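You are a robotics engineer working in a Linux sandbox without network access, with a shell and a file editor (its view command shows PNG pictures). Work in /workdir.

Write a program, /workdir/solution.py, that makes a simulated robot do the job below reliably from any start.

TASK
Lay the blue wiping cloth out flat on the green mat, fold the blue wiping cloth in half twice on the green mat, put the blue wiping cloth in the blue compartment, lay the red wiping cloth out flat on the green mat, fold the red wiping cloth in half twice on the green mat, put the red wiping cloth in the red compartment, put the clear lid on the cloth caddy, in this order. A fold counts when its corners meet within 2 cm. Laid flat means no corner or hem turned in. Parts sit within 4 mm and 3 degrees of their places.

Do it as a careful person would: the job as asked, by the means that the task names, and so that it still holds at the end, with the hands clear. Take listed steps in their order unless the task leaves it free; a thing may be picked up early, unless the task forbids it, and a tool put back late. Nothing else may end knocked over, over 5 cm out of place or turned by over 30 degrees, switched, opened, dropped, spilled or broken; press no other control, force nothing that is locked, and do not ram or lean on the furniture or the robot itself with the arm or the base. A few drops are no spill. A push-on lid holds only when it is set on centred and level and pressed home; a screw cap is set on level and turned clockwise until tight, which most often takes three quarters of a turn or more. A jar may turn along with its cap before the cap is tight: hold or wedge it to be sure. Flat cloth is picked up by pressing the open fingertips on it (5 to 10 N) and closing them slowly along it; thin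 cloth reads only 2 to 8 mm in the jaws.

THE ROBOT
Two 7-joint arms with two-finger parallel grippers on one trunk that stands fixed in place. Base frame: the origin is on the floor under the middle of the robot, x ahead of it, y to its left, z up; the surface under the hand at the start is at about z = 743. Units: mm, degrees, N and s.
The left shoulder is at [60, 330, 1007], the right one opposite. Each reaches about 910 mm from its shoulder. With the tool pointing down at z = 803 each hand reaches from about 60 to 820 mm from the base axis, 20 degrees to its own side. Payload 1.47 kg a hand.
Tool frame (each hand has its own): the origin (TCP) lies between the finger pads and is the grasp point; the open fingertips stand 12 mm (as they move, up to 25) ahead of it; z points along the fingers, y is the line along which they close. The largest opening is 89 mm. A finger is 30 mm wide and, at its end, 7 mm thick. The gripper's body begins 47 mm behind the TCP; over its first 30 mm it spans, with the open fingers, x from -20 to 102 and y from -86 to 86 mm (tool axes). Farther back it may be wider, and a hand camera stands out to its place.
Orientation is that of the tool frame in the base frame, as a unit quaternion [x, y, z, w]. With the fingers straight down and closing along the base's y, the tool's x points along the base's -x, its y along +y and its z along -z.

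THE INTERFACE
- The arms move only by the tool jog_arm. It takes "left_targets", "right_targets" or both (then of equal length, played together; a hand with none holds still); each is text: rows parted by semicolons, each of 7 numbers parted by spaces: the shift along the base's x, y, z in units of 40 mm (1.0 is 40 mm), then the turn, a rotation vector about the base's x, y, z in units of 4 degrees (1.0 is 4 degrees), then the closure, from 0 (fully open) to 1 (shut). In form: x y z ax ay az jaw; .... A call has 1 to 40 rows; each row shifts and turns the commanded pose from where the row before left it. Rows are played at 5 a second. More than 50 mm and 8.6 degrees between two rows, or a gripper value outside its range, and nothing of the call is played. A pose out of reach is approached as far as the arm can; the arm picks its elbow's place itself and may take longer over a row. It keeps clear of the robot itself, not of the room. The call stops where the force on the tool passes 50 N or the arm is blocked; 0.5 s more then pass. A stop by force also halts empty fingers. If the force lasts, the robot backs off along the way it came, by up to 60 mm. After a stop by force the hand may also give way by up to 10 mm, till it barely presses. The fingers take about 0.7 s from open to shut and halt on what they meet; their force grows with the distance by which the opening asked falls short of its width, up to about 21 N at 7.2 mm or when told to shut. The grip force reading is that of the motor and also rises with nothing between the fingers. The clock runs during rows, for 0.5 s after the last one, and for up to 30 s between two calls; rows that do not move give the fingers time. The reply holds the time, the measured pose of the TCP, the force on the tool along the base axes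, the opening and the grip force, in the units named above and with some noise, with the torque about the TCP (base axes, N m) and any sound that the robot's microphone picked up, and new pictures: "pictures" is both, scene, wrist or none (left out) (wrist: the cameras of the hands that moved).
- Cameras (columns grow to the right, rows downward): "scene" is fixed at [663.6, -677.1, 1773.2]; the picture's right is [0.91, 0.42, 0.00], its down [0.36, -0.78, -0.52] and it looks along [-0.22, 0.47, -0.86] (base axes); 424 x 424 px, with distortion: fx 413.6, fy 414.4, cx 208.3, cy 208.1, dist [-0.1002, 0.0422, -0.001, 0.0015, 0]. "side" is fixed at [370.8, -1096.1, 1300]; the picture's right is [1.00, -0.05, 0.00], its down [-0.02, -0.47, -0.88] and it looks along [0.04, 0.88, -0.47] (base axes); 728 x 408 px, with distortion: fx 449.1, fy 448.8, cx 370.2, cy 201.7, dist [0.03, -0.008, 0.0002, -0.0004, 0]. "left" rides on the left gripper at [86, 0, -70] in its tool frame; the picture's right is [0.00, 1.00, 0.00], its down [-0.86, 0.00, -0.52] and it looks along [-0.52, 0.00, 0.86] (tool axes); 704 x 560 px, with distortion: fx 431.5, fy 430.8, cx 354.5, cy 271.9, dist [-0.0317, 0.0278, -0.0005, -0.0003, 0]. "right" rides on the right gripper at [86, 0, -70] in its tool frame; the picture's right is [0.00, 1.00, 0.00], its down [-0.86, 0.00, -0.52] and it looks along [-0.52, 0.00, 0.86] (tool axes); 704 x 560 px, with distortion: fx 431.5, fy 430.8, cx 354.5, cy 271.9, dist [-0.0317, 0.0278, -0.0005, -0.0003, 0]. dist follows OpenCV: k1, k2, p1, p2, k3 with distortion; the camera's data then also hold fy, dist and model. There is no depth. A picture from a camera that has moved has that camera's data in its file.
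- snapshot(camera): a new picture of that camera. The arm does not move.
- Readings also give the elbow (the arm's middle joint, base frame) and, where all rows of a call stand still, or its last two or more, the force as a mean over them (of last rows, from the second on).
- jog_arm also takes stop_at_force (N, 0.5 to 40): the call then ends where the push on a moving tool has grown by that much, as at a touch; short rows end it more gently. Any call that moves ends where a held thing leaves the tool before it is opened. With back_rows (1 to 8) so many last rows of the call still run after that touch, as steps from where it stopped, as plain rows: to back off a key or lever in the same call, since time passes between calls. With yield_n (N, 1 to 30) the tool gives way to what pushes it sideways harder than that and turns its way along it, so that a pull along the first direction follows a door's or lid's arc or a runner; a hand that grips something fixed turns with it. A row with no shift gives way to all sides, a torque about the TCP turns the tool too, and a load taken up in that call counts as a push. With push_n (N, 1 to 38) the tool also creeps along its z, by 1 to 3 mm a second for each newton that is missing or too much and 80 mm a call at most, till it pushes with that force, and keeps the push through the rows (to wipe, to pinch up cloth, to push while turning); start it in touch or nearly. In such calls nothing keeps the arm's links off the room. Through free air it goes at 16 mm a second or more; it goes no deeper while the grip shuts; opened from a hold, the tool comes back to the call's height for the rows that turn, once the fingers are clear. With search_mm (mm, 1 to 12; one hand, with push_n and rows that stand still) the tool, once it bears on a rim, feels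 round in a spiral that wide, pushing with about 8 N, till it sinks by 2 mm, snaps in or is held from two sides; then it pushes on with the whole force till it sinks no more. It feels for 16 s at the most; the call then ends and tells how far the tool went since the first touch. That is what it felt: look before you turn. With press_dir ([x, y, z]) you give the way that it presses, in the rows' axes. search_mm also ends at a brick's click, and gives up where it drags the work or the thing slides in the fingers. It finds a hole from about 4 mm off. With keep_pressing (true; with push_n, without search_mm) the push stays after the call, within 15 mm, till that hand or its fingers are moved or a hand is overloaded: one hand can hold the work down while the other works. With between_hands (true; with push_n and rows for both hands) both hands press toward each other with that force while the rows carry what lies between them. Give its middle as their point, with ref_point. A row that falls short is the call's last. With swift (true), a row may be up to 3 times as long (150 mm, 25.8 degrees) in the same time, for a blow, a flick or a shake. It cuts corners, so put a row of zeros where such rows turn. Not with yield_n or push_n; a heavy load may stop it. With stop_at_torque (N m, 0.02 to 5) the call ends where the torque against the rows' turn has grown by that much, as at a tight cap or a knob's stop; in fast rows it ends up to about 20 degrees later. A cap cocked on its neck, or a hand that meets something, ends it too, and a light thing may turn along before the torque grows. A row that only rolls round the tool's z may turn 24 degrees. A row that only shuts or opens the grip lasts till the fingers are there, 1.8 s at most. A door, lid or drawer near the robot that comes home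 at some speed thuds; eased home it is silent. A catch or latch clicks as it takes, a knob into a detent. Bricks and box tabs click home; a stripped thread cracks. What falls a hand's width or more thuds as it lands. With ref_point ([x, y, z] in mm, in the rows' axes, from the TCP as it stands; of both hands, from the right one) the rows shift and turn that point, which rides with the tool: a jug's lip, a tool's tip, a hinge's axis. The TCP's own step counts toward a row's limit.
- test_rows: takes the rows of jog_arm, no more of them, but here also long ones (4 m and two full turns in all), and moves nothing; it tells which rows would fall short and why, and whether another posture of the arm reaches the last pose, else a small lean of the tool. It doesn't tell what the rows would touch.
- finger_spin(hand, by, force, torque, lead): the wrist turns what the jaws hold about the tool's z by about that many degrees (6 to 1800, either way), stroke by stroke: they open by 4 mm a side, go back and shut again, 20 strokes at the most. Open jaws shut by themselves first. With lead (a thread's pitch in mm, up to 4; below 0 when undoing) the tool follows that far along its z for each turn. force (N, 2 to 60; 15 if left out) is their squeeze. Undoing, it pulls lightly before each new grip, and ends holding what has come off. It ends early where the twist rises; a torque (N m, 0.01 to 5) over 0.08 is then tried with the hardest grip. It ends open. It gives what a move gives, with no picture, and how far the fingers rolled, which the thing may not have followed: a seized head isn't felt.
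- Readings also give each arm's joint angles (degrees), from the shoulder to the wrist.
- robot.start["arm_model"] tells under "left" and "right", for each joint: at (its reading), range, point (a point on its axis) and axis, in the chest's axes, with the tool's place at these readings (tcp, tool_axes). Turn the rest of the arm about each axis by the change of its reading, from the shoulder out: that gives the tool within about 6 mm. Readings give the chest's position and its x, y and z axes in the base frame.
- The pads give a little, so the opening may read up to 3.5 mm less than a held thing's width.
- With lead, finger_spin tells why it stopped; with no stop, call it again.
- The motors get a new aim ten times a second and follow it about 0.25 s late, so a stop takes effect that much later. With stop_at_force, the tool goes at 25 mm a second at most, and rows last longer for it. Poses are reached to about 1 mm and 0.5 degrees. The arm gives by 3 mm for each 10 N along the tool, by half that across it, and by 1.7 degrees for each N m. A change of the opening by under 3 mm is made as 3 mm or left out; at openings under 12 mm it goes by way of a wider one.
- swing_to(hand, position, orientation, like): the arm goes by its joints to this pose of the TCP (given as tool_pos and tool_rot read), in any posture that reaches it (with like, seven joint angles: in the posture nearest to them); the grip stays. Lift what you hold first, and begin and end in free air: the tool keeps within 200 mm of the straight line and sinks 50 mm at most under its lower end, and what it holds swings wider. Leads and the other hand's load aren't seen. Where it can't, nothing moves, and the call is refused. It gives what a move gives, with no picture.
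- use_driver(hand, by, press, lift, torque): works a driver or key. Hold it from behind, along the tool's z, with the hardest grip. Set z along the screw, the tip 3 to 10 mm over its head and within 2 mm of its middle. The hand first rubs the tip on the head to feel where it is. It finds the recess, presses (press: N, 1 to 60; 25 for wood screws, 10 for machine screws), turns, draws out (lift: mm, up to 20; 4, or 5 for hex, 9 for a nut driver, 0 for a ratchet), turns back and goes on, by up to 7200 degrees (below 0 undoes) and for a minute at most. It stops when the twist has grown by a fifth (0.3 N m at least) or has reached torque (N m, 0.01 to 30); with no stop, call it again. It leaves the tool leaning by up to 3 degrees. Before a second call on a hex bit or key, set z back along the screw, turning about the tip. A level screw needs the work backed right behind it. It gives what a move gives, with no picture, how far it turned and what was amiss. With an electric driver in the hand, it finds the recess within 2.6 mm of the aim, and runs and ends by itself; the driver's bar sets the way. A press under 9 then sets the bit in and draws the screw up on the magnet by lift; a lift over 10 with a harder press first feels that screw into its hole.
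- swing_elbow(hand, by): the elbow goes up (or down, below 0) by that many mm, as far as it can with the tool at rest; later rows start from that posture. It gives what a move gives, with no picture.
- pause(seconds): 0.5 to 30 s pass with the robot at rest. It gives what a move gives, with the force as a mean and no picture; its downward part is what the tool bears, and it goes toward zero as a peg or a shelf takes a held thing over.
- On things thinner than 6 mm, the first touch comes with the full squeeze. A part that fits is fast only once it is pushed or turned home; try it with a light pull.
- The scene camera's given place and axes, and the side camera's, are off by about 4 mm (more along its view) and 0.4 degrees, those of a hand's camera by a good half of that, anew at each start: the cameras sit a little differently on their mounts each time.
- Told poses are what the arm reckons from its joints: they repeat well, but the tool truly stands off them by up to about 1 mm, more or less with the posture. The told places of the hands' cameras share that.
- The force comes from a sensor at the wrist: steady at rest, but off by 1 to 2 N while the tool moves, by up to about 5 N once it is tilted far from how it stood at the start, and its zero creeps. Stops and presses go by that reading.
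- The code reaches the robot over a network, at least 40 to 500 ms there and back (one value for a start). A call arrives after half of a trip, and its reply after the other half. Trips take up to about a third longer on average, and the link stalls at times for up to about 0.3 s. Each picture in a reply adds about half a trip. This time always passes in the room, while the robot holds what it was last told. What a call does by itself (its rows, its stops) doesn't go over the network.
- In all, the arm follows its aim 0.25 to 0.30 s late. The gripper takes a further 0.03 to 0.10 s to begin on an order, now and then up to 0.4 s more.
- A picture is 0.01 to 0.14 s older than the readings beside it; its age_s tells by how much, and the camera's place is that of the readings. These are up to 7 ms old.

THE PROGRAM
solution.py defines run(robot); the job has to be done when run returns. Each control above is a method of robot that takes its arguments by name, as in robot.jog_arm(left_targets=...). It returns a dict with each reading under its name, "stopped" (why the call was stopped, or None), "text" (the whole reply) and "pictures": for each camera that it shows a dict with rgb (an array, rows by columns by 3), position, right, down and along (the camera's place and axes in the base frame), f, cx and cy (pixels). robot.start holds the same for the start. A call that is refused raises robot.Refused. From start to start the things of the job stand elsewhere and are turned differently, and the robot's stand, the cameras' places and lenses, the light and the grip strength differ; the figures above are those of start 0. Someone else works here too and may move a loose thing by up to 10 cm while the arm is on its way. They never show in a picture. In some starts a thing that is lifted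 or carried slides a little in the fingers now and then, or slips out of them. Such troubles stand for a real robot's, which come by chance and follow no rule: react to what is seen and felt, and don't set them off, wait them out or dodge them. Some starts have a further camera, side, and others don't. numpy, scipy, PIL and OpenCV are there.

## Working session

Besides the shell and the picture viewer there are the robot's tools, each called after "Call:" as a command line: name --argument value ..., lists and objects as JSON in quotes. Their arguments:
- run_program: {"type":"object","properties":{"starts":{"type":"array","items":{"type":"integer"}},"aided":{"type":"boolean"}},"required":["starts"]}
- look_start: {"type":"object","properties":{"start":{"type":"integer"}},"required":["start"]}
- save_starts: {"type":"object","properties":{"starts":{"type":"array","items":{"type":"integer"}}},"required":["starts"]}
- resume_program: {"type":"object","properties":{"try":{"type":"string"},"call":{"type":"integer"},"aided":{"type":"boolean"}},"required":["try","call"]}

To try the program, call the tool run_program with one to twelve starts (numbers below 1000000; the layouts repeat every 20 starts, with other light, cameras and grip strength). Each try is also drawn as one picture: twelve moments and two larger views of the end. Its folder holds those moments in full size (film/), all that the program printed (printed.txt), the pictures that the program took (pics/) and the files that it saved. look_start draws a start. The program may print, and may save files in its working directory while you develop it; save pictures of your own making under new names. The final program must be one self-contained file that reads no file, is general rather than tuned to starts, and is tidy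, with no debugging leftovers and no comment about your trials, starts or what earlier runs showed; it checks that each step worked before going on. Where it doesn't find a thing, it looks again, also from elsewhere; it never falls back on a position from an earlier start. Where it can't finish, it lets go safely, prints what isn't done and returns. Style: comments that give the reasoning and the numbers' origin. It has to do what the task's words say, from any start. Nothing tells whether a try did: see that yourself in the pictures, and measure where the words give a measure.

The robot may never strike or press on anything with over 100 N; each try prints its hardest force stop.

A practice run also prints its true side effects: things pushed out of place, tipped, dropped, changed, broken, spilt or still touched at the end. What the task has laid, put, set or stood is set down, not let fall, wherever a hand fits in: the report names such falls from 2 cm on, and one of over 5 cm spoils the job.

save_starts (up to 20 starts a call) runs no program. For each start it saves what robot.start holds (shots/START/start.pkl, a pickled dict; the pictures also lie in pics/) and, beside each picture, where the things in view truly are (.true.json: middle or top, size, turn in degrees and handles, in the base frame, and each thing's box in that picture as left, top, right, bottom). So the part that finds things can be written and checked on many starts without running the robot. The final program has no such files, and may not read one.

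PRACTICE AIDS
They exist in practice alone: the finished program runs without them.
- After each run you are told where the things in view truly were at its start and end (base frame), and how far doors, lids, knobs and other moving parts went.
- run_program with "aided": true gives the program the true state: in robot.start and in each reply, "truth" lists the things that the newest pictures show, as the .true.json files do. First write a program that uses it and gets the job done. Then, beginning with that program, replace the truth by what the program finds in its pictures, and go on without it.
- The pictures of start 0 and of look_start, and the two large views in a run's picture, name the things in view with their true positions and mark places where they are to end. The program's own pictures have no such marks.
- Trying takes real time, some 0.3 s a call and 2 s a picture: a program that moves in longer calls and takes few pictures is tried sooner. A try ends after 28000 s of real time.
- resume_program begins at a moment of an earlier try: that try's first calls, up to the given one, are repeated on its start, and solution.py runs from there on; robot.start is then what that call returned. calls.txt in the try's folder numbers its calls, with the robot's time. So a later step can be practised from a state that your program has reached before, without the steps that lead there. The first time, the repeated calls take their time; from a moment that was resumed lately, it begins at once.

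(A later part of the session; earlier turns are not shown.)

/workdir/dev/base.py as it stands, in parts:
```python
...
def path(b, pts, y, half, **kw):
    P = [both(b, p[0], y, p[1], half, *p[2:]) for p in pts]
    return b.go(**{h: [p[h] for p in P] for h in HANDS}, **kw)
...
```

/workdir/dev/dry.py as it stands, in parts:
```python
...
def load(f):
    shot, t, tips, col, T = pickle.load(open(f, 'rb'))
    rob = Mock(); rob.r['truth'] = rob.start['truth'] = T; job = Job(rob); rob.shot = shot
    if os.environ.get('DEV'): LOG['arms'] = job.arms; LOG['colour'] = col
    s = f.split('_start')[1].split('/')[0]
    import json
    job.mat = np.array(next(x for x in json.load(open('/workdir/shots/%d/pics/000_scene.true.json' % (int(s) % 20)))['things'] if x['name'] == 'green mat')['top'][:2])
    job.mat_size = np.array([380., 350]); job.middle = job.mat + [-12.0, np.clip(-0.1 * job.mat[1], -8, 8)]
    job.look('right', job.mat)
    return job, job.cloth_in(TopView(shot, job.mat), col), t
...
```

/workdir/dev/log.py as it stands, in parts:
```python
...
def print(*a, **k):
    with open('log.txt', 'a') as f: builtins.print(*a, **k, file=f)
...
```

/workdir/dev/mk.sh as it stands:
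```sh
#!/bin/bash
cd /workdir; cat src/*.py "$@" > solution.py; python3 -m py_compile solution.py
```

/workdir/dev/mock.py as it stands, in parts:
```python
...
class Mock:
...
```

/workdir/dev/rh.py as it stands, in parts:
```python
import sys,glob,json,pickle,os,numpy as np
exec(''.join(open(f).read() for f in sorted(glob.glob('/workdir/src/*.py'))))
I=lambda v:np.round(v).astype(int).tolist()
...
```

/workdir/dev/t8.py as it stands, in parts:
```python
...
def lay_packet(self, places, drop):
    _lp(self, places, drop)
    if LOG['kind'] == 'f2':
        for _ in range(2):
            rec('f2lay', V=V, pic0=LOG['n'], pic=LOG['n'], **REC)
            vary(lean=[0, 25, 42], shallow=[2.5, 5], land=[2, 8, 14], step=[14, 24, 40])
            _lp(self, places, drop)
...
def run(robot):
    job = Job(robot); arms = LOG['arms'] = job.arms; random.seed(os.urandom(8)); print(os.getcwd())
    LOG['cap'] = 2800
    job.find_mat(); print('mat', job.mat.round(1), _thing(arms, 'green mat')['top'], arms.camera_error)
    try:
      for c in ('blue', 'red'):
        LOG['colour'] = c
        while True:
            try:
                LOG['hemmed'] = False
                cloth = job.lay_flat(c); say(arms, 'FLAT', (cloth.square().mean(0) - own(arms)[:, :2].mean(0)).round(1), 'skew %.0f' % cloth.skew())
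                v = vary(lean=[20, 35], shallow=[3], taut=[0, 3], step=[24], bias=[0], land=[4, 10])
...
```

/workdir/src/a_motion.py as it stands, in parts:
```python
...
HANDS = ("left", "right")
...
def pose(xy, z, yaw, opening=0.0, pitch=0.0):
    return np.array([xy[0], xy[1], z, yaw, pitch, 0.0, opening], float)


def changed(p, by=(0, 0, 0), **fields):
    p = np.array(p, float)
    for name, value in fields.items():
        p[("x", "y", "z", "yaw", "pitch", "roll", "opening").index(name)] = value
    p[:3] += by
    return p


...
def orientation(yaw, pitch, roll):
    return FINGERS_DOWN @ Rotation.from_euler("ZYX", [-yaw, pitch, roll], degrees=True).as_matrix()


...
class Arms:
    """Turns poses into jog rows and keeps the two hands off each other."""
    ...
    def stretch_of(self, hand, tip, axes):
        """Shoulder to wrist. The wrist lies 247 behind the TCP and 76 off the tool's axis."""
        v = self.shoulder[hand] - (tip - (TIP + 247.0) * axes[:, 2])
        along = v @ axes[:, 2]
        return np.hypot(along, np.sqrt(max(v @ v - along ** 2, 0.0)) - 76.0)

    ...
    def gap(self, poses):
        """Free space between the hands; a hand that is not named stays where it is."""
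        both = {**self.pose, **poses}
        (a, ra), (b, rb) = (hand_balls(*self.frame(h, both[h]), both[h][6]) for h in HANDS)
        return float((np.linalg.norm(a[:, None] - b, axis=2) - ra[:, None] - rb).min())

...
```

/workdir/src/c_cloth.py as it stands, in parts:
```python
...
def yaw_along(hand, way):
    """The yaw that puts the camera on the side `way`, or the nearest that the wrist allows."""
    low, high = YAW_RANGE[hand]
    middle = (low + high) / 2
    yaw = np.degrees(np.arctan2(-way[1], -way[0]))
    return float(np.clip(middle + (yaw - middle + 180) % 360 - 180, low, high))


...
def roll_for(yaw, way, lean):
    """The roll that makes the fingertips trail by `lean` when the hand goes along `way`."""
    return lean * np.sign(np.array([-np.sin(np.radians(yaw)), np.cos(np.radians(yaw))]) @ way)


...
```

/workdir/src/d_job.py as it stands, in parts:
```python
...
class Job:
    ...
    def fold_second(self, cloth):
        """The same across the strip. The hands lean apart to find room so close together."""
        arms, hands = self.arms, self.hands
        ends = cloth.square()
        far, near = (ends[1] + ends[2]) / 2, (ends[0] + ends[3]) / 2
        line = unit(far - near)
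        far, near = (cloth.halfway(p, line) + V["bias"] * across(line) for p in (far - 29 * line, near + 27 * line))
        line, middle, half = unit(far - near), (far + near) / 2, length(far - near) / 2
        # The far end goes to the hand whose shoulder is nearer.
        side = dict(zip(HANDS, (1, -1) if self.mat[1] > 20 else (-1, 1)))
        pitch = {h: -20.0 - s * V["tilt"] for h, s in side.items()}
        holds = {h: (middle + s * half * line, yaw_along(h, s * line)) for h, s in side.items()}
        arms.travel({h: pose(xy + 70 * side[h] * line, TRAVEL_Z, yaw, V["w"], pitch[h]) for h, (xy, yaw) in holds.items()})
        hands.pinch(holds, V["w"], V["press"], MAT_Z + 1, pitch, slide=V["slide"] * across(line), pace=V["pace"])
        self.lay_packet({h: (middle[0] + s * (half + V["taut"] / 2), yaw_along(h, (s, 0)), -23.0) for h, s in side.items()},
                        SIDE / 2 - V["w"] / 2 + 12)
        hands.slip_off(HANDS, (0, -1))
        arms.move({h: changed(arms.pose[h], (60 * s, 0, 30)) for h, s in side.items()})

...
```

```bash
cd /workdir && python3 - <<'EOF'
import glob,sys,os,json
sys.path.insert(0,'dev'); from mock import Mock
exec(''.join(open(f).read() for f in sorted(glob.glob('/workdir/src/*.py'))))
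a=Arms(Mock())
mats=sorted({tuple(next(x for x in json.load(open('shots/%d/pics/000_scene.true.json'%s))['things'] if x['name']=='green mat')['top'][:2]) for s in range(20)}); print(mats)
for mx,my in mats:
    x=np.clip(500,mx-25,mx+55)-55
    side=dict(zip(HANDS,(1,-1) if my>20 else (-1,1)))
    out=[]
    for lean in (0,25,42):
        g=[];st=[]
        for y,z in ((my+205,900),(my+50,870),(my-60,760)):
            P={h:changed(pose((x+s*42,y),z,yaw_along(h,(s,0)),0,-23),roll=roll_for(yaw_along(h,(s,0)),(0,-1),lean)) for h,s in side.items()}
            g.append(round(a.gap(P))); st.append(round(max(a.stretch_of(h,p[:3],orientation(*p[3:6])) for h,p in P.items())))
        out.append((g,st))
    print(mx,my,out)
EOF
```

```text
[(439.0, -55.0), (439.0, -5.0), (439.0, 45.0), (439.0, 95.0), (439.0, 145.0), (489.0, -5.0), (489.0, 45.0), (489.0, 95.0), (539.0, 145.0)]
439.0 -55.0 [([26, 35, 35], [661, 565, 499]), ([26, 26, 26], [570, 493, 536]), ([11, 11, 11], [511, 516, 613])]
439.0 -5.0 [([20, 35, 35], [694, 591, 520]), ([26, 26, 26], [599, 513, 490]), ([11, 11, 11], [538, 472, 567])]
439.0 45.0 [([35, 35, 35], [565, 525, 559]), ([26, 26, 26], [510, 575, 629]), ([11, 11, -1], [515, 601, 671])]
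439.0 95.0 [([35, 35, 35], [610, 508, 533]), ([26, 26, 26], [511, 548, 596]), ([11, 11, 10], [491, 569, 635])]
439.0 145.0 [([41, 35, 35], [656, 509, 511]), ([26, 26, 26], [556, 524, 566]), ([11, 11, 11], [510, 539, 600])]
489.0 -5.0 [([20, 35, 35], [698, 596, 525]), ([26, 26, 26], [604, 518, 492]), ([11, 11, 11], [543, 474, 569])]
489.0 45.0 [([35, 35, 35], [567, 530, 564]), ([26, 26, 26], [515, 579, 633]), ([11, 11, -2], [520, 605, 675])]
489.0 95.0 [([35, 35, 35], [612, 513, 539]), ([26, 26, 26], [513, 553, 601]), ([11, 11, 9], [496, 573, 639])]
539.0 145.0 [([43, 35, 35], [663, 517, 529]), ([26, 26, 26], [564, 541, 582]), ([11, 11, 11], [519, 555, 615])]
```

```bash
cd /workdir && sed -i 's/lean=\[0, 25, 42\]/lean=[0, 20, 35]/g' dev/t8.py && sed -i 's/(s, 0)), -23.0)/(s, 0)), -25.0)/' src/d_job.py
export DEV="dev/log.py dev/t8.py"
python3 dev/dry.py "
for tilt in (0,20):
  for lean in (0,35):
    for w in (54,80):
      V.update(tilt=tilt,lean=lean,w=w); LOG['kind']='f2'; job.look('right',job.mat); job.fold_second(cloth)" runs/026_start0/k_20.pkl runs/026_start12/k_08.pkl runs/026_start16/k_26.pkl runs/026_start3/k_16.pkl; dev/mk.sh dev/log.py dev/t8.py
```

```text
runs/026_start0/k_20.pkl ok 344s
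uns/026_start12/k_08.pkl ok 330s
uns/026_start16/k_26.pkl ok 335s
runs/026_start3/k_16.pkl ok 312s
```

Call:
run_program --starts '[0,2,3,4,5,6,8,10,13,14,15,17]' --aided true

```text
start 0: the program ran to its end; ended at 689 s after 293 calls; force stops 0; side effects: wiper blue is still touched; picture: runs/028_start0/film.png
truly, at the start (base frame, mm): blue wiping cloth middle [359.0, 297.0, 758.0], its own corners [[318.0, 390.0, 741.0], [330.0, 300.0, 741.0], [330.0, 194.0, 744.0], [427.0, 345.0, 742.0]], 29% lying open; green mat top [439.0, 45.0, 743.0], turned -90.0 degrees; blue compartment top [343.0, -260.0, 744.0], turned -90.0 degrees; red wiping cloth middle [624.0, 358.0, 760.0], its own corners [[542.0, 401.0, 756.0], [606.0, 356.0, 743.0], [594.0, 309.0, 741.0], [680.0, 435.0, 741.0]], 25% lying open; red compartment top [524.0, -260.0, 744.0], turned -90.0 degrees; clear lid middle [522.0, -513.0, 758.0], turned -87.0 degrees; cloth caddy middle [434.0, -260.0, 765.0], turned -90.0 degrees
truly, at the end (base frame, mm): blue wiping cloth middle [405.0, 86.0, 750.0], its own corners [[318.0, -86.0, 756.0], [333.0, 159.0, 745.0], [547.0, 219.0, 772.0], [321.0, 127.0, 744.0]], 41% lying open; green mat top [439.0, 45.0, 743.0], turned -90.0 degrees; blue compartment top [343.0, -260.0, 744.0], turned -90.0 degrees; red wiping cloth middle [624.0, 358.0, 760.0], its own corners [[542.0, 401.0, 756.0], [606.0, 356.0, 743.0], [594.0, 309.0, 741.0], [680.0, 435.0, 741.0]], 25% lying open; red compartment top [524.0, -260.0, 744.0], turned -90.0 degrees; clear lid middle [522.0, -513.0, 758.0], turned -87.0 degrees; cloth caddy middle [434.0, -260.0, 765.0], turned -90.0 degrees

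start 2: the program ran to its end; ended at 278 s after 128 calls; force stops 0; side effects: wiper blue is still touched; picture: runs/028_start2/film.png
truly, at the start (base frame, mm): blue wiping cloth middle [317.0, 279.0, 758.0], its own corners [[283.0, 380.0, 743.0], [291.0, 293.0, 741.0], [276.0, 185.0, 744.0], [418.0, 328.0, 742.0]], 30% lying open; green mat top [439.0, 45.0, 743.0], turned -90.0 degrees; blue compartment top [343.0, -260.0, 744.0], turned -90.0 degrees; red wiping cloth middle [605.0, 362.0, 760.0], its own corners [[525.0, 429.0, 749.0], [582.0, 366.0, 741.0], [586.0, 322.0, 747.0], [673.0, 443.0, 741.0]], 28% lying open; red compartment top [524.0, -260.0, 744.0], turned -90.0 degrees; clear lid middle [533.0, -492.0, 758.0], turned -95.0 degrees; cloth caddy middle [434.0, -260.0, 765.0], turned -90.0 degrees
truly, at the end (base frame, mm): blue wiping cloth middle [450.0, 36.0, 749.0], its own corners [[384.0, -73.0, 756.0], [397.0, -48.0, 756.0], [390.0, 149.0, 744.0], [383.0, 141.0, 745.0]], 40% lying open; green mat top [439.0, 45.0, 743.0], turned -90.0 degrees; blue compartment top [343.0, -260.0, 744.0], turned -90.0 degrees; red wiping cloth middle [605.0, 362.0, 760.0], its own corners [[525.0, 429.0, 749.0], [582.0, 366.0, 741.0], [586.0, 322.0, 747.0], [673.0, 443.0, 741.0]], 28% lying open; red compartment top [524.0, -260.0, 744.0], turned -90.0 degrees; clear lid middle [533.0, -492.0, 758.0], turned -95.0 degrees; cloth caddy middle [434.0, -260.0, 765.0], turned -90.0 degrees

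start 3: the program ran to its end; ended at 656 s after 255 calls; force stops 0; side effects: wiper blue is still touched; picture: runs/028_start3/film.png
truly, at the start (base frame, mm): blue wiping cloth middle [280.0, 179.0, 758.0], its own corners [[286.0, 290.0, 741.0], [258.0, 182.0, 741.0], [214.0, 115.0, 741.0], [388.0, 184.0, 743.0]], 30% lying open; green mat top [439.0, -55.0, 743.0], turned -90.0 degrees; blue compartment top [343.0, -360.0, 744.0], turned -90.0 degrees; red wiping cloth middle [579.0, 225.0, 759.0], its own corners [[477.0, 246.0, 757.0], [551.0, 223.0, 741.0], [566.0, 167.0, 746.0], [604.0, 341.0, 741.0]], 32% lying open; red compartment top [524.0, -360.0, 744.0], turned -90.0 degrees; clear lid middle [418.0, -594.0, 758.0], turned -91.0 degrees; cloth caddy middle [434.0, -360.0, 765.0], turned -90.0 degrees
truly, at the end (base frame, mm): blue wiping cloth middle [369.0, 157.0, 748.0], its own corners [[485.0, 36.0, 749.0], [276.0, 139.0, 770.0], [356.0, 176.0, 768.0], [320.0, 117.0, 762.0]], 38% lying open; green mat top [439.0, -55.0, 743.0], turned -90.0 degrees; blue compartment top [343.0, -360.0, 744.0], turned -90.0 degrees; red wiping cloth middle [579.0, 225.0, 759.0], its own corners [[477.0, 246.0, 757.0], [551.0, 223.0, 741.0], [566.0, 167.0, 746.0], [604.0, 341.0, 741.0]], 32% lying open; red compartment top [524.0, -360.0, 744.0], turned -90.0 degrees; clear lid middle [418.0, -594.0, 758.0], turned -91.0 degrees; cloth caddy middle [434.0, -360.0, 765.0], turned -90.0 degrees

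start 4: the program ran to its end; ended at 859 s after 387 calls; force stops 4, the hardest at 50 N; side effects: none; picture: runs/028_start4/film.png
truly, at the start (base frame, mm): blue wiping cloth middle [440.0, 383.0, 759.0], its own corners [[444.0, 487.0, 741.0], [427.0, 390.0, 741.0], [369.0, 328.0, 743.0], [533.0, 374.0, 741.0]], 27% lying open; green mat top [539.0, 145.0, 743.0], turned -90.0 degrees; blue compartment top [443.0, -160.0, 744.0], turned -90.0 degrees; red wiping cloth middle [751.0, 495.0, 757.0], its own corners [[664.0, 463.0, 755.0], [734.0, 455.0, 741.0], [844.0, 410.0, 741.0], [742.0, 634.0, 741.0]], 35% lying open; red compartment top [624.0, -160.0, 744.0], turned -90.0 degrees; clear lid middle [584.0, -417.0, 758.0], turned -86.0 degrees; cloth caddy middle [534.0, -160.0, 765.0], turned -90.0 degrees
truly, at the end (base frame, mm): blue wiping cloth middle [545.0, 138.0, 764.0], its own corners [[564.0, 123.0, 771.0], [625.0, 142.0, 744.0], [564.0, 174.0, 744.0], [504.0, 135.0, 753.0]], 24% lying open; green mat top [539.0, 145.0, 743.0], turned -90.0 degrees; blue compartment top [443.0, -160.0, 744.0], turned -90.0 degrees; red wiping cloth middle [751.0, 495.0, 757.0], its own corners [[664.0, 463.0, 755.0], [734.0, 455.0, 741.0], [844.0, 410.0, 741.0], [742.0, 634.0, 741.0]], 35% lying open; red compartment top [624.0, -160.0, 744.0], turned -90.0 degrees; clear lid middle [584.0, -417.0, 758.0], turned -86.0 degrees; cloth caddy middle [534.0, -160.0, 765.0], turned -90.0 degrees

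start 5: the program ran to its end; ended at 682 s after 254 calls; force stops 0; side effects: none; picture: runs/028_start5/film.png
truly, at the start (base frame, mm): blue wiping cloth middle [346.0, 195.0, 759.0], its own corners [[327.0, 291.0, 742.0], [310.0, 200.0, 741.0], [291.0, 136.0, 754.0], [440.0, 225.0, 741.0]], 27% lying open; green mat top [439.0, -55.0, 743.0], turned -90.0 degrees; blue compartment top [343.0, -360.0, 744.0], turned -90.0 degrees; red wiping cloth middle [567.0, 252.0, 757.0], its own corners [[482.0, 272.0, 756.0], [549.0, 259.0, 741.0], [542.0, 180.0, 754.0], [548.0, 350.0, 741.0]], 28% lying open; red compartment top [524.0, -360.0, 744.0], turned -90.0 degrees; clear lid middle [407.0, -617.0, 758.0], turned -91.0 degrees; cloth caddy middle [434.0, -360.0, 765.0], turned -90.0 degrees
truly, at the end (base frame, mm): blue wiping cloth middle [338.0, -355.0, 750.0], its own corners [[284.0, -277.0, 752.0], [273.0, -281.0, 747.0], [272.0, -282.0, 745.0], [294.0, -315.0, 754.0]], 26% lying open; green mat top [439.0, -55.0, 743.0], turned -90.0 degrees; blue compartment top [343.0, -360.0, 744.0], turned -90.0 degrees; red wiping cloth middle [448.0, -51.0, 745.0], its own corners [[316.0, 85.0, 746.0], [338.0, -160.0, 761.0], [585.0, -189.0, 744.0], [583.0, 86.0, 744.0]], 96% lying open; red compartment top [524.0, -360.0, 744.0], turned -90.0 degrees; clear lid middle [407.0, -617.0, 758.0], turned -91.0 degrees; cloth caddy middle [434.0, -360.0, 765.0], turned -90.0 degrees

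start 6: the program ran to its end; ended at 947 s after 414 calls; force stops 0; side effects: wiper blue is still touched; picture: runs/028_start6/film.png
truly, at the start (base frame, mm): blue wiping cloth middle [380.0, 222.0, 761.0], its own corners [[375.0, 323.0, 742.0], [357.0, 235.0, 741.0], [310.0, 164.0, 744.0], [489.0, 216.0, 741.0]], 28% lying open; green mat top [489.0, -5.0, 743.0], turned -90.0 degrees; blue compartment top [393.0, -310.0, 744.0], turned -90.0 degrees; red wiping cloth middle [665.0, 290.0, 759.0], its own corners [[588.0, 335.0, 760.0], [605.0, 293.0, 741.0], [630.0, 219.0, 745.0], [706.0, 367.0, 741.0]], 24% lying open; red compartment top [574.0, -310.0, 744.0], turned -90.0 degrees; clear lid middle [481.0, -561.0, 758.0], turned -88.0 degrees; cloth caddy middle [484.0, -310.0, 765.0], turned -90.0 degrees
truly, at the end (base frame, mm): blue wiping cloth middle [525.0, -4.0, 748.0], its own corners [[402.0, 142.0, 744.0], [442.0, -103.0, 744.0], [618.0, -147.0, 748.0], [639.0, 128.0, 751.0]], 84% lying open; green mat top [489.0, -5.0, 743.0], turned -90.0 degrees; blue compartment top [393.0, -310.0, 744.0], turned -90.0 degrees; red wiping cloth middle [665.0, 290.0, 759.0], its own corners [[588.0, 335.0, 760.0], [605.0, 293.0, 741.0], [630.0, 219.0, 745.0], [706.0, 367.0, 741.0]], 24% lying open; red compartment top [574.0, -310.0, 744.0], turned -90.0 degrees; clear lid middle [481.0, -561.0, 758.0], turned -88.0 degrees; cloth caddy middle [484.0, -310.0, 765.0], turned -90.0 degrees

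start 8: the program ran to its end; ended at 286 s after 119 calls; force stops 0; side effects: wiper blue is still touched; picture: runs/028_start8/film.png
truly, at the start (base frame, mm): blue wiping cloth middle [274.0, 417.0, 759.0], its own corners [[286.0, 525.0, 741.0], [253.0, 416.0, 741.0], [206.0, 345.0, 741.0], [368.0, 432.0, 745.0]], 29% lying open; green mat top [439.0, 95.0, 743.0], turned -90.0 degrees; blue compartment top [343.0, -210.0, 744.0], turned -90.0 degrees; red wiping cloth middle [597.0, 417.0, 758.0], its own corners [[507.0, 458.0, 748.0], [578.0, 415.0, 741.0], [562.0, 361.0, 757.0], [634.0, 527.0, 741.0]], 28% lying open; red compartment top [524.0, -210.0, 744.0], turned -90.0 degrees; clear lid middle [416.0, -436.0, 758.0], turned -85.0 degrees; cloth caddy middle [434.0, -210.0, 765.0], turned -90.0 degrees
truly, at the end (base frame, mm): blue wiping cloth middle [450.0, 86.0, 749.0], its own corners [[384.0, -24.0, 745.0], [392.0, 191.0, 750.0], [395.0, 202.0, 744.0], [387.0, -20.0, 744.0]], 41% lying open; green mat top [439.0, 95.0, 743.0], turned -90.0 degrees; blue compartment top [343.0, -210.0, 744.0], turned -90.0 degrees; red wiping cloth middle [597.0, 417.0, 758.0], its own corners [[507.0, 458.0, 748.0], [578.0, 415.0, 741.0], [562.0, 361.0, 757.0], [634.0, 527.0, 741.0]], 28% lying open; red compartment top [524.0, -210.0, 744.0], turned -90.0 degrees; clear lid middle [416.0, -436.0, 758.0], turned -85.0 degrees; cloth caddy middle [434.0, -210.0, 765.0], turned -90.0 degrees

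start 10: the program ran to its end; ended at 164 s after 67 calls; force stops 0; side effects: wiper blue is still touched; picture: runs/028_start10/film.png
truly, at the start (base frame, mm): blue wiping cloth middle [311.0, 320.0, 757.0], its own corners [[320.0, 428.0, 741.0], [300.0, 332.0, 741.0], [241.0, 261.0, 759.0], [418.0, 326.0, 743.0]], 30% lying open; green mat top [439.0, 45.0, 743.0], turned -90.0 degrees; blue compartment top [343.0, -260.0, 744.0], turned -90.0 degrees; red wiping cloth middle [644.0, 337.0, 759.0], its own corners [[559.0, 356.0, 755.0], [622.0, 344.0, 741.0], [608.0, 284.0, 764.0], [675.0, 451.0, 741.0]], 29% lying open; red compartment top [524.0, -260.0, 744.0], turned -90.0 degrees; clear lid middle [430.0, -496.0, 758.0], turned -82.0 degrees; cloth caddy middle [434.0, -260.0, 765.0], turned -90.0 degrees
truly, at the end (base frame, mm): blue wiping cloth middle [457.0, 37.0, 748.0], its own corners [[390.0, 151.0, 748.0], [402.0, -82.0, 748.0], [411.0, -79.0, 745.0], [399.0, 153.0, 744.0]], 41% lying open; green mat top [439.0, 45.0, 743.0], turned -90.0 degrees; blue compartment top [343.0, -260.0, 744.0], turned -90.0 degrees; red wiping cloth middle [644.0, 337.0, 759.0], its own corners [[559.0, 356.0, 755.0], [622.0, 344.0, 741.0], [608.0, 284.0, 764.0], [675.0, 451.0, 741.0]], 29% lying open; red compartment top [524.0, -260.0, 744.0], turned -90.0 degrees; clear lid middle [430.0, -496.0, 758.0], turned -82.0 degrees; cloth caddy middle [434.0, -260.0, 765.0], turned -90.0 degrees

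start 13: the program ran to its end; ended at 672 s after 264 calls; force stops 0; side effects: wiper blue is still touched; picture: runs/028_start13/film.png
truly, at the start (base frame, mm): blue wiping cloth middle [333.0, 325.0, 760.0], its own corners [[310.0, 419.0, 741.0], [305.0, 341.0, 741.0], [290.0, 253.0, 752.0], [418.0, 352.0, 741.0]], 27% lying open; green mat top [439.0, 45.0, 743.0], turned -90.0 degrees; blue compartment top [343.0, -260.0, 744.0], turned -90.0 degrees; red wiping cloth middle [623.0, 329.0, 759.0], its own corners [[552.0, 368.0, 750.0], [603.0, 338.0, 741.0], [581.0, 277.0, 758.0], [660.0, 434.0, 741.0]], 29% lying open; red compartment top [524.0, -260.0, 744.0], turned -90.0 degrees; clear lid middle [474.0, -488.0, 758.0], turned -97.0 degrees; cloth caddy middle [434.0, -260.0, 765.0], turned -90.0 degrees
truly, at the end (base frame, mm): blue wiping cloth middle [340.0, 238.0, 752.0], its own corners [[377.0, 97.0, 763.0], [373.0, 178.0, 756.0], [335.0, 263.0, 763.0], [356.0, 258.0, 748.0]], 28% lying open; green mat top [439.0, 45.0, 743.0], turned -90.0 degrees; blue compartment top [343.0, -260.0, 744.0], turned -90.0 degrees; red wiping cloth middle [623.0, 329.0, 759.0], its own corners [[552.0, 368.0, 750.0], [603.0, 338.0, 741.0], [581.0, 277.0, 758.0], [660.0, 434.0, 741.0]], 29% lying open; red compartment top [524.0, -260.0, 744.0], turned -90.0 degrees; clear lid middle [474.0, -488.0, 758.0], turned -97.0 degrees; cloth caddy middle [434.0, -260.0, 765.0], turned -90.0 degrees

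start 14: the program ran to its end; ended at 156 s after 68 calls; force stops 0; side effects: none; picture: runs/028_start14/film.png
truly, at the start (base frame, mm): blue wiping cloth middle [375.0, 321.0, 758.0], its own corners [[356.0, 419.0, 743.0], [332.0, 329.0, 741.0], [325.0, 242.0, 741.0], [456.0, 350.0, 741.0]], 27% lying open; green mat top [439.0, -5.0, 743.0], turned -90.0 degrees; blue compartment top [343.0, -310.0, 744.0], turned -90.0 degrees; red wiping cloth middle [627.0, 303.0, 760.0], its own corners [[535.0, 335.0, 751.0], [612.0, 301.0, 742.0], [619.0, 247.0, 761.0], [636.0, 404.0, 741.0]], 26% lying open; red compartment top [524.0, -310.0, 744.0], turned -90.0 degrees; clear lid middle [523.0, -559.0, 758.0], turned -83.0 degrees; cloth caddy middle [434.0, -310.0, 765.0], turned -90.0 degrees
truly, at the end (base frame, mm): blue wiping cloth middle [410.0, -5.0, 748.0], its own corners [[333.0, -119.0, 747.0], [341.0, 107.0, 745.0], [354.0, 119.0, 744.0], [345.0, -119.0, 744.0]], 45% lying open; green mat top [439.0, -5.0, 743.0], turned -90.0 degrees; blue compartment top [343.0, -310.0, 744.0], turned -90.0 degrees; red wiping cloth middle [627.0, 303.0, 760.0], its own corners [[535.0, 335.0, 751.0], [612.0, 301.0, 742.0], [619.0, 247.0, 761.0], [636.0, 404.0, 741.0]], 26% lying open; red compartment top [524.0, -310.0, 744.0], turned -90.0 degrees; clear lid middle [523.0, -559.0, 758.0], turned -83.0 degrees; cloth caddy middle [434.0, -310.0, 765.0], turned -90.0 degrees

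start 15: the program ran to its end; ended at 889 s after 409 calls; force stops 0; side effects: wiper blue is still touched; picture: runs/028_start15/film.png
truly, at the start (base frame, mm): blue wiping cloth middle [325.0, 379.0, 758.0], its own corners [[262.0, 475.0, 741.0], [302.0, 383.0, 741.0], [345.0, 272.0, 741.0], [403.0, 447.0, 744.0]], 32% lying open; green mat top [489.0, 95.0, 743.0], turned -90.0 degrees; blue compartment top [394.0, -210.0, 744.0], turned -90.0 degrees; red wiping cloth middle [627.0, 399.0, 760.0], its own corners [[541.0, 434.0, 758.0], [605.0, 409.0, 741.0], [594.0, 339.0, 741.0], [683.0, 490.0, 741.0]], 25% lying open; red compartment top [575.0, -210.0, 744.0], turned -90.0 degrees; clear lid middle [525.0, -470.0, 758.0], turned -90.0 degrees; cloth caddy middle [484.0, -210.0, 765.0], turned -90.0 degrees
truly, at the end (base frame, mm): blue wiping cloth middle [491.0, 93.0, 747.0], its own corners [[393.0, -50.0, 744.0], [585.0, 15.0, 746.0], [617.0, 229.0, 744.0], [392.0, 223.0, 746.0]], 81% lying open; green mat top [489.0, 95.0, 743.0], turned -90.0 degrees; blue compartment top [394.0, -210.0, 744.0], turned -90.0 degrees; red wiping cloth middle [627.0, 399.0, 760.0], its own corners [[541.0, 434.0, 758.0], [605.0, 409.0, 741.0], [594.0, 339.0, 741.0], [683.0, 490.0, 741.0]], 25% lying open; red compartment top [575.0, -210.0, 744.0], turned -90.0 degrees; clear lid middle [525.0, -470.0, 758.0], turned -90.0 degrees; cloth caddy middle [484.0, -210.0, 765.0], turned -90.0 degrees

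start 17: the program ran to its end; ended at 551 s after 217 calls; force stops 0; side effects: wiper blue is still touched; picture: runs/028_start17/film.png
truly, at the start (base frame, mm): blue wiping cloth middle [405.0, 321.0, 760.0], its own corners [[373.0, 414.0, 741.0], [381.0, 323.0, 741.0], [357.0, 247.0, 753.0], [505.0, 359.0, 742.0]], 28% lying open; green mat top [489.0, 95.0, 743.0], turned -90.0 degrees; blue compartment top [394.0, -210.0, 744.0], turned -90.0 degrees; red wiping cloth middle [690.0, 369.0, 758.0], its own corners [[601.0, 394.0, 756.0], [668.0, 355.0, 741.0], [662.0, 307.0, 744.0], [713.0, 466.0, 741.0]], 24% lying open; red compartment top [575.0, -210.0, 744.0], turned -90.0 degrees; clear lid middle [540.0, -446.0, 758.0], turned 99.0 degrees; cloth caddy middle [484.0, -210.0, 765.0], turned -90.0 degrees
truly, at the end (base frame, mm): blue wiping cloth middle [450.0, 88.0, 749.0], its own corners [[389.0, 194.0, 746.0], [386.0, 195.0, 744.0], [383.0, -17.0, 745.0], [382.0, -14.0, 748.0]], 41% lying open; green mat top [489.0, 95.0, 743.0], turned -90.0 degrees; blue compartment top [394.0, -216.0, 744.0], turned -92.0 degrees; red wiping cloth middle [690.0, 369.0, 758.0], its own corners [[601.0, 394.0, 756.0], [668.0, 355.0, 741.0], [662.0, 307.0, 744.0], [713.0, 466.0, 741.0]], 24% lying open; red compartment top [575.0, -221.0, 744.0], turned -92.0 degrees; clear lid middle [540.0, -446.0, 758.0], turned 99.0 degrees; cloth caddy middle [485.0, -218.0, 765.0], turned -92.0 degrees
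```

```bash
cd /workdir; for d in runs/028_start*; do echo == $d; grep -E "^(mat |H |R1|R2|RR|R3|SHORT|LATE|real|.*Trouble:|.*s FLAT|.*Error)" $d/log.txt | cut -c1-170  ; done 2>&1 | head -230; tail -22 runs/028_start10/log.txt | cut -c1-200
```

```text
== runs/028_start0
mat [439.   45.4] [439.0, 45.0, 743.0] {'right': array([ 3.21872715, -2.25876454]), 'left': array([-2.34360577,  1.754814  ])}
H spread=9 draw=20 0.95
H spread=3 draw=5 0.97
155s FLAT [0.7 0.2] skew 2 311,180,1 310,-96,1 582,-96,1 575,176,1 0.97
R1 lean=35 shallow=3 taut=3 step=24 bias=0 land=4 [[3, -4, -1], [-1, -2, -2]] sides [142, 283, 141, 283] cut 4 dent 3 skew 4 area 0.512 at [442, 41] +0
R2 lean=20 shallow=2.5 w=70 press=13 taut=3 bias=0 land=2 tilt=0 pace=4 40 [[-15, -2, 0], [6, -23, -1], [10, 17, -1], [-1, 7, 2]] sides [144, 141, 140, 148] cut 15 dent 1
RR deep=32 out=3 anchor=1 press=14 lean=0 shallow=3 land=6 step=24 44 [[-21, -13, -3], [-5, -15, -2], [15, 13, -3], [10, 16, 8]] sides [150, 155, 147, 148] cut 15 dent 13
RR deep=40 out=8 anchor=1 press=8 lean=20 shallow=3 land=6 step=24 173 [[-78, -64, -6], [-10, -14, -4], [36, 27, 4], [52, 50, 6]] sides [214, 163, 151, 140] cut 28 dent 2
H spread=6 draw=10 0.51
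H spread=3 draw=20 0.8
H spread=6 draw=5 0.92
H spread=3 draw=20 0.96
H spread=3 draw=20 0.98
539s FLAT [-1.   1.5] skew 7 567,-103,3 564,172,1 298,176,1 297,-97,8 0.98
R1 lean=35 shallow=3 taut=3 step=24 bias=0 land=4 [[-1, -5, -2], [-3, -5, -6]] sides [142, 284, 138, 282] cut 4 dent 3 skew 5 area 0.506 at [442, 41] +1
SHORT {'left': ([485, 246, 889, 180, -25, 0, 0], [482, 215, 884, 180, -25, -1, 0], [-30, 27, 50, 101, -11, 86, 24]), 'right': ([398, 246, 889, 0, -25, 0, 0], [399, 185, 8
LATE
real 2802
== runs/028_start10
mat [438.2  45.5] [439.0, 45.0, 743.0] {'right': array([1.40220692, 0.6173563 ]), 'left': array([-2.53166173,  0.31421995])}
H spread=9 draw=5 0.97
118s FLAT [-1.6  0.7] skew 1 336,196,2 313,-78,3 573,-101,1 599,173,1 0.97
R1 lean=20 shallow=3 taut=3 step=24 bias=0 land=4 [[10, 2, -3], [10, 3, -2]] sides [139, 277, 136, 278] cut 5 dent 4 skew 2 area 0.489 at [444, 39] +3
<run_path>.Trouble: the fingertips do not come to rest on the cloth
<run_path>.Trouble: stopped in row 5 (right hand): the held thing left the tool; the commanded pose is now the measured one
LATE
real 792
== runs/028_start13
mat [439.   43.8] [439.0, 45.0, 743.0] {'right': array([-0.46176794, -0.73434451]), 'left': array([2.56548052, 1.44248834])}
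H spread=6 draw=20 0.96
271s FLAT [-1.2 -0.8] skew -8 348,207,11 331,-39,8 584,-80,2 615,188,1 0.96
R1 lean=35 shallow=3 taut=0 step=24 bias=0 land=10 [[3, 10, -11], [-13, -15, -10]] sides [140, 283, 142, 272] cut 5 dent 7 skew -7 area 0.501 at [446, 39] -1
R2 lean=0 shallow=2.5 w=54 press=8 taut=3 bias=2 land=8 tilt=0 pace=9 40 [[-7, 2, 8], [8, -22, -4], [-13, 1, 0], [11, 18, -2]] sides [148, 142, 141, 151] cut 12 dent 12 s
RR deep=32 out=3 anchor=0 press=8 lean=0 shallow=3 land=6 step=24 47 [[-17, -18, 10], [18, -10, -7], [-10, 9, -5], [9, 20, 3]] sides [141, 142, 145, 158] cut 14 dent 11 s
RR deep=40 out=8 anchor=1 press=8 lean=20 shallow=3 land=6 step=24 52 [[-21, -24, 8], [23, -6, -7], [-10, 11, -3], [7, 20, 3]] sides [144, 144, 143, 151] cut 12 dent 9 sk
LATE
real 2818
== runs/028_start14
mat [439.8  -5.9] [439.0, -5.0, 743.0] {'right': array([ 0.98672429, -2.90515519]), 'left': array([2.21751953, 3.33484048])}
H spread=3 draw=20 0.97
114s FLAT [ 3.4 -0.8] skew -8 314,-146,6 318,121,1 586,131,1 586,-144,1 0.97
R1 lean=35 shallow=3 taut=0 step=24 bias=0 land=10 [[13, 8, -2], [11, 3, -4]] sides [140, 282, 141, 279] cut 8 dent 6 skew -2 area 0.504 at [446, -5] +0
SHORT {'left': ([402, -7, 757, 1, 0, 0, 54], [388, -5, 839, 1, 0, 0, 54], [22, 8, 24, 126, -4, 47, -130]), 'right': ([487, -4, 767, -179, -40, 0, 54], [486, -4, 840, -179
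SHORT {'left': ([402, 198, 892, 0, -25, 0, 0], [399, -3, 764, 2, 0, 0, 0], [23, 19, 22, 126, -12, 36, -124]), 'right': ([487, 198, 892, -180, -25, 0, 0], [486, -4, 789, -
SHORT {'left': ([366, -6, 847, 2, 0, 0, 40], [365, -6, 776, 3, 0, 0, 40], [23, 14, 24, 132, -10, 36, -123]), 'right': ([453, -8, 847, -178, -40, 0, 40], [453, -8, 807, -1
LATE
real 683
== runs/028_start15
mat [487.1  95.7] [489.0, 95.0, 743.0] {'right': array([2.8630888, 0.9379687]), 'left': array([-5.08447698,  0.43492868])}
H spread=3 draw=5 0.93
H spread=3 draw=5 0.95
H spread=6 draw=10 0.97
H spread=6 draw=5 0.95
H spread=3 draw=10 0.96
H spread=6 draw=10 0.96
H spread=9 draw=20 0.95
<run_path>.Trouble: the blue cloth does not come flat
H spread=6 draw=5 0.94
H spread=3 draw=10 0.94
H spread=3 draw=5 0.94
H spread=9 draw=10 0.96
H spread=3 draw=20 0.93
H spread=9 draw=5 0.95
H spread=3 draw=5 0.95
LATE
real 2802
== runs/028_start17
mat [489.4  95.8] [489.0, 95.0, 743.0] {'right': array([1.52073996, 0.95803675]), 'left': array([-0.27283988, -1.89628032])}
H spread=6 draw=5 0.97
120s FLAT [0.1 2. ] skew 2 357,-54,5 625,-64,1 635,206,1 363,215,1 0.97
R1 lean=35 shallow=3 taut=3 step=24 bias=0 land=10 [[0, 1, -2], [-3, 0, -5]] sides [137, 275, 137, 274] cut 5 dent 3 skew -2 area 0.480 at [454, 87] +0
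R2 lean=35 shallow=5 w=54 press=13 taut=0 bias=2 land=2 tilt=0 pace=9 48 [[-10, -5, -3], [19, 23, 0], [1, -2, 2], [-9, -16, 2]] sides [133, 146, 143, 157] cut 17 dent 14 
RR deep=40 out=8 anchor=0.5 press=8 lean=0 shallow=3 land=6 step=24 48 [[-19, -1, -4], [13, 24, 0], [5, -2, 2], [1, -22, 2]] sides [143, 158, 140, 163] cut 15 dent 14 ske
RR deep=24 out=3 anchor=0 press=14 lean=0 shallow=3 land=6 step=24 76 [[-28, -5, -3], [24, 32, 3], [20, 7, 2], [-16, -33, -1]] sides [140, 165, 148, 162] cut 16 dent 19 s
H spread=3 draw=20 0.97
507s FLAT [-1.4  1.7] skew -5 347,226,1 613,219,2 601,-56,1 335,-45,1 0.97
R1 lean=35 shallow=3 taut=3 step=24 bias=0 land=10 [[-3, 1, -2], [3, -3, -2]] sides [136, 276, 138, 272] cut 6 dent 4 skew -3 area 0.480 at [452, 87] -0
<run_path>.Trouble: the fingertips do not come to rest on the cloth
<run_path>.Trouble: stopped in row 5 (left hand): the held thing left the tool; the commanded pose is now the measured one
LATE
real 2404
== runs/028_start2
mat [440.3  44.3] [439.0, 45.0, 743.0] {'right': array([0.18726193, 0.83721087]), 'left': array([-2.47335252, -1.27862889])}
H spread=3 draw=5 0.83
H spread=6 draw=5 0.96
236s FLAT [ 5.4 -2.5] skew -11 302,-102,3 568,-75,1 563,185,1 293,171,1 0.93
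R1 lean=20 shallow=3 taut=3 step=24 bias=0 land=10 [[-11, -6, 0], [-14, -25, -3]] sides [137, 275, 139, 283] cut 6 dent 5 skew 2 area 0.494 at [443, 39] +0
<run_path>.Trouble: the fingertips do not come to rest on the cloth
<run_path>.Trouble: stopped in row 5 (right hand): the held thing left the tool; the commanded pose is now the measured one
LATE
real 1122
== runs/028_start3
mat [439.9 -53.9] [439.0, -55.0, 743.0] {'right': array([-4.74519972, -2.29118574]), 'left': array([-1.3968932 , -3.95363005])}
H spread=9 draw=20 0.35
H spread=9 draw=20 0.36
<run_path>.Trouble: the blue cloth does not come flat
<run_path>.Trouble: stopped in row 18 (right hand): the held thing left the tool; the commanded pose is now the measured one
LATE
real 2821
== runs/028_start4
mat [540.  145.2] [539.0, 145.0, 743.0] {'right': array([-2.06863679, -0.1178882 ]), 'left': array([ 2.44737492, -0.75465526])}
H spread=6 draw=10 0.93
H spread=6 draw=5 0.95
H spread=9 draw=5 0.95
<run_path>.Trouble: stopped in row 5 (left hand): the held thing left the tool; the commanded pose is now the measured one
<run_path>.Trouble: stopped in row 4 (left hand): the held thing left the tool; the commanded pose is now the measured one
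<run_path>.Trouble: stopped in row 4 (left hand): the held thing left the tool; the commanded pose is now the measured one
<run_path>.Trouble: stopped in row 10 (left hand): the held thing left the tool; the commanded pose is now the measured one
<run_path>.Trouble: stopped in row 9 (left hand): the held thing left the tool; the commanded pose is now the measured one
<run_path>.Trouble: stopped in row 7 (left hand): the held thing left the tool; the commanded pose is now the measured one
<run_path>.Trouble: stopped in row 10 (left hand): the held thing left the tool; the commanded pose is now the measured one
<run_path>.Trouble: stopped in row 10 (left hand): the held thing left the tool; the commanded pose is now the measured one
<run_path>.Trouble: stopped in row 10 (left hand): the force on the tool passed its limit at 50 N (the readings are from after the stop); the commanded pose is now the me
<run_path>.Trouble: stopped in row 13 (left hand): the force on the tool passed its limit at 50 N (the readings are from after the stop); the commanded pose is now the me
<run_path>.Trouble: stopped in row 9 (left hand): the held thing left the tool; the commanded pose is now the measured one
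<run_path>.Trouble: stopped in row 11 (left hand): the held thing left the tool; the commanded pose is now the measured one
<run_path>.Trouble: the left hand holds no cloth
<run_path>.Trouble: stopped in row 4 (right hand): the held thing left the tool; the commanded pose is now the measured one
<run_path>.Trouble: stopped in row 6 (left hand): the held thing left the tool; the commanded pose is now the measured one
<run_path>.Trouble: stopped in row 10 (left hand): the held thing left the tool; the commanded pose is now the measured one
<run_path>.Trouble: stopped in row 10 (left hand): the held thing left the tool; the commanded pose is now the measured one
<run_path>.Trouble: stopped in row 10 (left hand): the held thing left the tool; the commanded pose is now the measured one
<run_path>.Trouble: stopped in row 10 (left hand): the held thing left the tool; the commanded pose is now the measured one
<run_path>.Trouble: stopped in row 10 (left hand): the force on the tool passed its limit at 50 N (the readings are from after the stop); the commanded pose is now the me
<run_path>.Trouble: stopped in row 10 (left hand): the held thing left the tool; the commanded pose is now the measured one
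<run_path>.Trouble: stopped in row 11 (left hand): the held thing left the tool; the commanded pose is now the measured one
<run_path>.Trouble: stopped in row 7 (left hand): the held thing left the tool; the commanded pose is now the measured one
<run_path>.Trouble: stopped in row 6 (left hand): the held thing left the tool; the commanded pose is now the measured one
<run_path>.Trouble: stopped in row 11 (left hand): the held thing left the tool; the commanded pose is now the measured one
<run_path>.Trouble: stopped in row 7 (left hand): the held thing left the tool; the commanded pose is now the measured one
<run_path>.Trouble: stopped in row 2 (left hand): the force on the tool passed its limit at 50 N (the readings are from after the stop); the commanded pose is now the mea
<run_path>.Trouble: stopped in row 10 (left hand): the held thing left the tool; the commanded pose is now the measured one
<run_path>.Trouble: stopped in row 10 (left hand): the held thing left the tool; the commanded pose is now the measured one
LATE
real 2802
== runs/028_start5
mat [438.7 -55.6] [439.0, -55.0, 743.0] {'right': array([0.66130928, 0.46460546]), 'left': array([-2.73603849,  1.14504343])}
H spread=6 draw=5 0.97
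133s FLAT [-1.  -3.1] skew -2 304,90,1 312,-183,1 571,-186,1 571,87,1 0.97
R1 lean=35 shallow=3 taut=0 step=24 bias=0 land=10 [[6, 2, -2], [-17, -6, -1]] sides [142, 283, 139, 281] cut 4 dent 3 skew 0 area 0.506 at [444, -49] -0
SHORT {'left': ([339, -152, 879, 0, -25, -35, 18], [360, -147, 866, 1, -26, -34, 18], [58, 51, 26, 63, -47, 104, -87]), 'right': ([546, -152, 879, -180, -25, 35, 18], [54
H spread=9 draw=10 0.94
343s FLAT [-1.8 -0.6] skew -2 576,64,1 542,-201,12 293,-183,1 311,89,1 0.94
R1 lean=20 shallow=3 taut=0 step=24 bias=0 land=10 [[3, 6, -1], [1, 6, -2]] sides [142, 285, 141, 278] cut 5 dent 4 skew -4 area 0.506 at [445, -51] -0
R2 lean=35 shallow=2.5 w=60 press=13 taut=3 bias=0 land=2 tilt=20 pace=4 31 [[-8, 8, -2], [0, 2, -2], [13, -14, 3], [-5, 4, 1]] sides [136, 146, 145, 145] cut 4 dent 3 sk
RR deep=50 out=8 anchor=1 press=8 lean=0 shallow=3 land=6 step=24 24 [[-4, 10, 1], [-4, 6, -6], [16, -4, 1], [-7, -10, 5]] sides [135, 137, 142, 156] cut 7 dent 5 skew -1
RR deep=40 out=3 anchor=0.5 press=14 lean=0 shallow=3 land=6 step=24 34 [[2, 11, 2], [1, 9, 0], [-2, 2, -6], [0, -23, 4]] sides [139, 141, 139, 162] cut 6 dent 4 skew -7 
R3 deep=40 out=8 anchor=0 press=8 41 [[3, 12, 2], [-8, 8, -2], [-9, 7, -4], [13, -26, 4]] [343, -362]
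H spread=3 draw=20 0.95
H spread=9 draw=10 0.98
LATE
real 2801
== runs/028_start6
mat [486.9  -4.9] [489.0, -5.0, 743.0] {'right': array([-4.3934247 , -0.10397828]), 'left': array([-0.06796519, -2.30698263])}
H spread=9 draw=5 0.94
H spread=6 draw=20 0.94
H spread=9 draw=5 0.94
H spread=3 draw=5 0.92
H spread=3 draw=10 0.94
H spread=6 draw=5 0.94
H spread=3 draw=20 0.77
<run_path>.Trouble: the blue cloth does not come flat
H spread=3 draw=10 0.9
H spread=3 draw=5 0.8
H spread=9 draw=10 0.87
H spread=6 draw=20 0.89
LATE
real 2807
== runs/028_start8
mat [438.5  93.9] [439.0, 95.0, 743.0] {'right': array([-2.00085036, -1.78733466]), 'left': array([3.0276641 , 2.67730978])}
H spread=6 draw=5 0.94
H spread=3 draw=10 0.91
H spread=3 draw=5 0.97
242s FLAT [ 0.6 -0.6] skew -14 303,-58,1 305,215,3 574,223,2 570,-52,1 0.97
R1 lean=35 shallow=3 taut=0 step=24 bias=0 land=10 [[4, 11, -4], [6, 6, -1]] sides [136, 272, 140, 281] cut 4 dent 3 skew 1 area 0.488 at [443, 86] -1
<run_path>.Trouble: the fingertips do not come to rest on the cloth
<run_path>.Trouble: stopped in row 5 (right hand): the held thing left the tool; the commanded pose is now the measured one
LATE
real 1215
     seen sides [269, 278, 268, 274] cut 6 dent 4 skew 1 area 0.941 at [454, 48] -5
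118s FLAT [-1.6  0.7] skew 1 336,196,2 313,-78,3 573,-101,1 599,173,1 0.97
118s >> fold_first 336,196,2 313,-78,3 573,-101,1 599,173,1 0.97
     pinch l [467, 162] y83 w2.4 r [441, -66] y-277 w2.8 F [(6.4, 1.5), (6.9, 1.5)]
133s    hang l(302,156,150)w2.4 r(302,-75,150)w2.8 280,177,31 288,-98,33 294,-96,27 292,179,27 0.12
137s    laid l(493,156,6)w2.4 r(493,-75,6)w2.8 371,172,4 385,-102,1 394,-99,2 381,175,1 0.47
144s pic 10 right 370,171,4 390,-105,4 400,-102,2 380,173,1 0.5
     seen sides [139, 277, 136, 278] cut 5 dent 4 skew 2 area 0.489 at [444, 39] +3
R1 lean=20 shallow=3 taut=3 step=24 bias=0 land=4 [[10, 2, -3], [10, 3, -2]] sides [139, 277, 136, 278] cut 5 dent 4 skew 2 area 0.489 at [444, 39] +3
144s >> fold_second 370,171,4 390,-105,4 400,-102,2 380,173,1 0.5
     pinch l [483, 42] y184 w65.1 r [402, 36] y4 w64.4 F [(6.4, 1.5), (6.9, 1.5)]
    r = _touch(self, holds, *a, **k); LOG['F'] = [(float(self.arms.force(h)[2]), round(float(self.arms.tip(h)[2]) - 743, 1)) for h in holds]; return r
  File "solution.py", line 736, in touch
    raise Trouble("the fingertips do not come to rest on the cloth")
<run_path>.Trouble: the fingertips do not come to rest on the cloth
162s >> recover 381,147,5 392,-77,5 401,-74,2 390,149,1 0.4
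                ~~~~~^^^^^^^^^^^^^^^^^^^^^
  File "solution.py", line 232, in move
    raise Trouble(reply["stopped"])
<run_path>.Trouble: stopped in row 5 (right hand): the held thing left the tool; the commanded pose is now the measured one
LATE
real 792
```

```bash
cd /workdir && python3 dev/r2.py 028; tail -14 runs/028_start10/calls.txt | cut -c1-250; ls runs/028_start10
```

```text
54 137.4 s jog_arm
55 139.5 s jog_arm
56 143.5 s jog_arm
57 143.7 s snapshot
58 148.9 s jog_arm
59 150.5 s jog_arm
60 152.6 s jog_arm
61 154.3 s jog_arm
62 155.5 s jog_arm
63 157.3 s jog_arm
64 159.0 s jog_arm
65 160.7 s jog_arm
66 161.9 s jog_arm
67 164.1 s jog_arm
calls.txt
film
film.png
k_01.pkl
k_02.pkl
k_03.pkl
k_04.pkl
k_05.pkl
k_06.pkl
k_07.pkl
k_08.pkl
k_09.pkl
k_10.pkl
log.txt
p_04.pkl
p_06.pkl
p_07.pkl
p_08.pkl
p_09.pkl
p_10.pkl
pics
printed.txt
rec.jsonl
solution.py
times.txtTraceback (most recent call last):
  File "/workdir/dev/r2.py", line 14, in <module>
    print(f.split('/')[-2][4:], r['kind'], 'k%d-%d'%(r['pic0'],r['pic']), ' '.join('%s=%g'%(n,V[n]) for n in ('hands','lean','shallow','bias','w','out','press','roll','land')), 'F',r.get('F'))
                                                                          ~~~~~~~~^^^^^^^^^^^^^^^^^^^^^^^^^^^^^^^^^^^^^^^^^^^^^^^^^^^^^^^^^^^^^^^^^^^^^^^^^^^^^^^^^^^^^^^^^^^^^
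  File "/workdir/dev/r2.py", line 14, in <genexpr>
    print(f.split('/')[-2][4:], r['kind'], 'k%d-%d'%(r['pic0'],r['pic']), ' '.join('%s=%g'%(n,V[n]) for n in ('hands','lean','shallow','bias','w','out','press','roll','land')), 'F',r.get('F'))
                                                                                              ~^^^
KeyError: 'hands'
```

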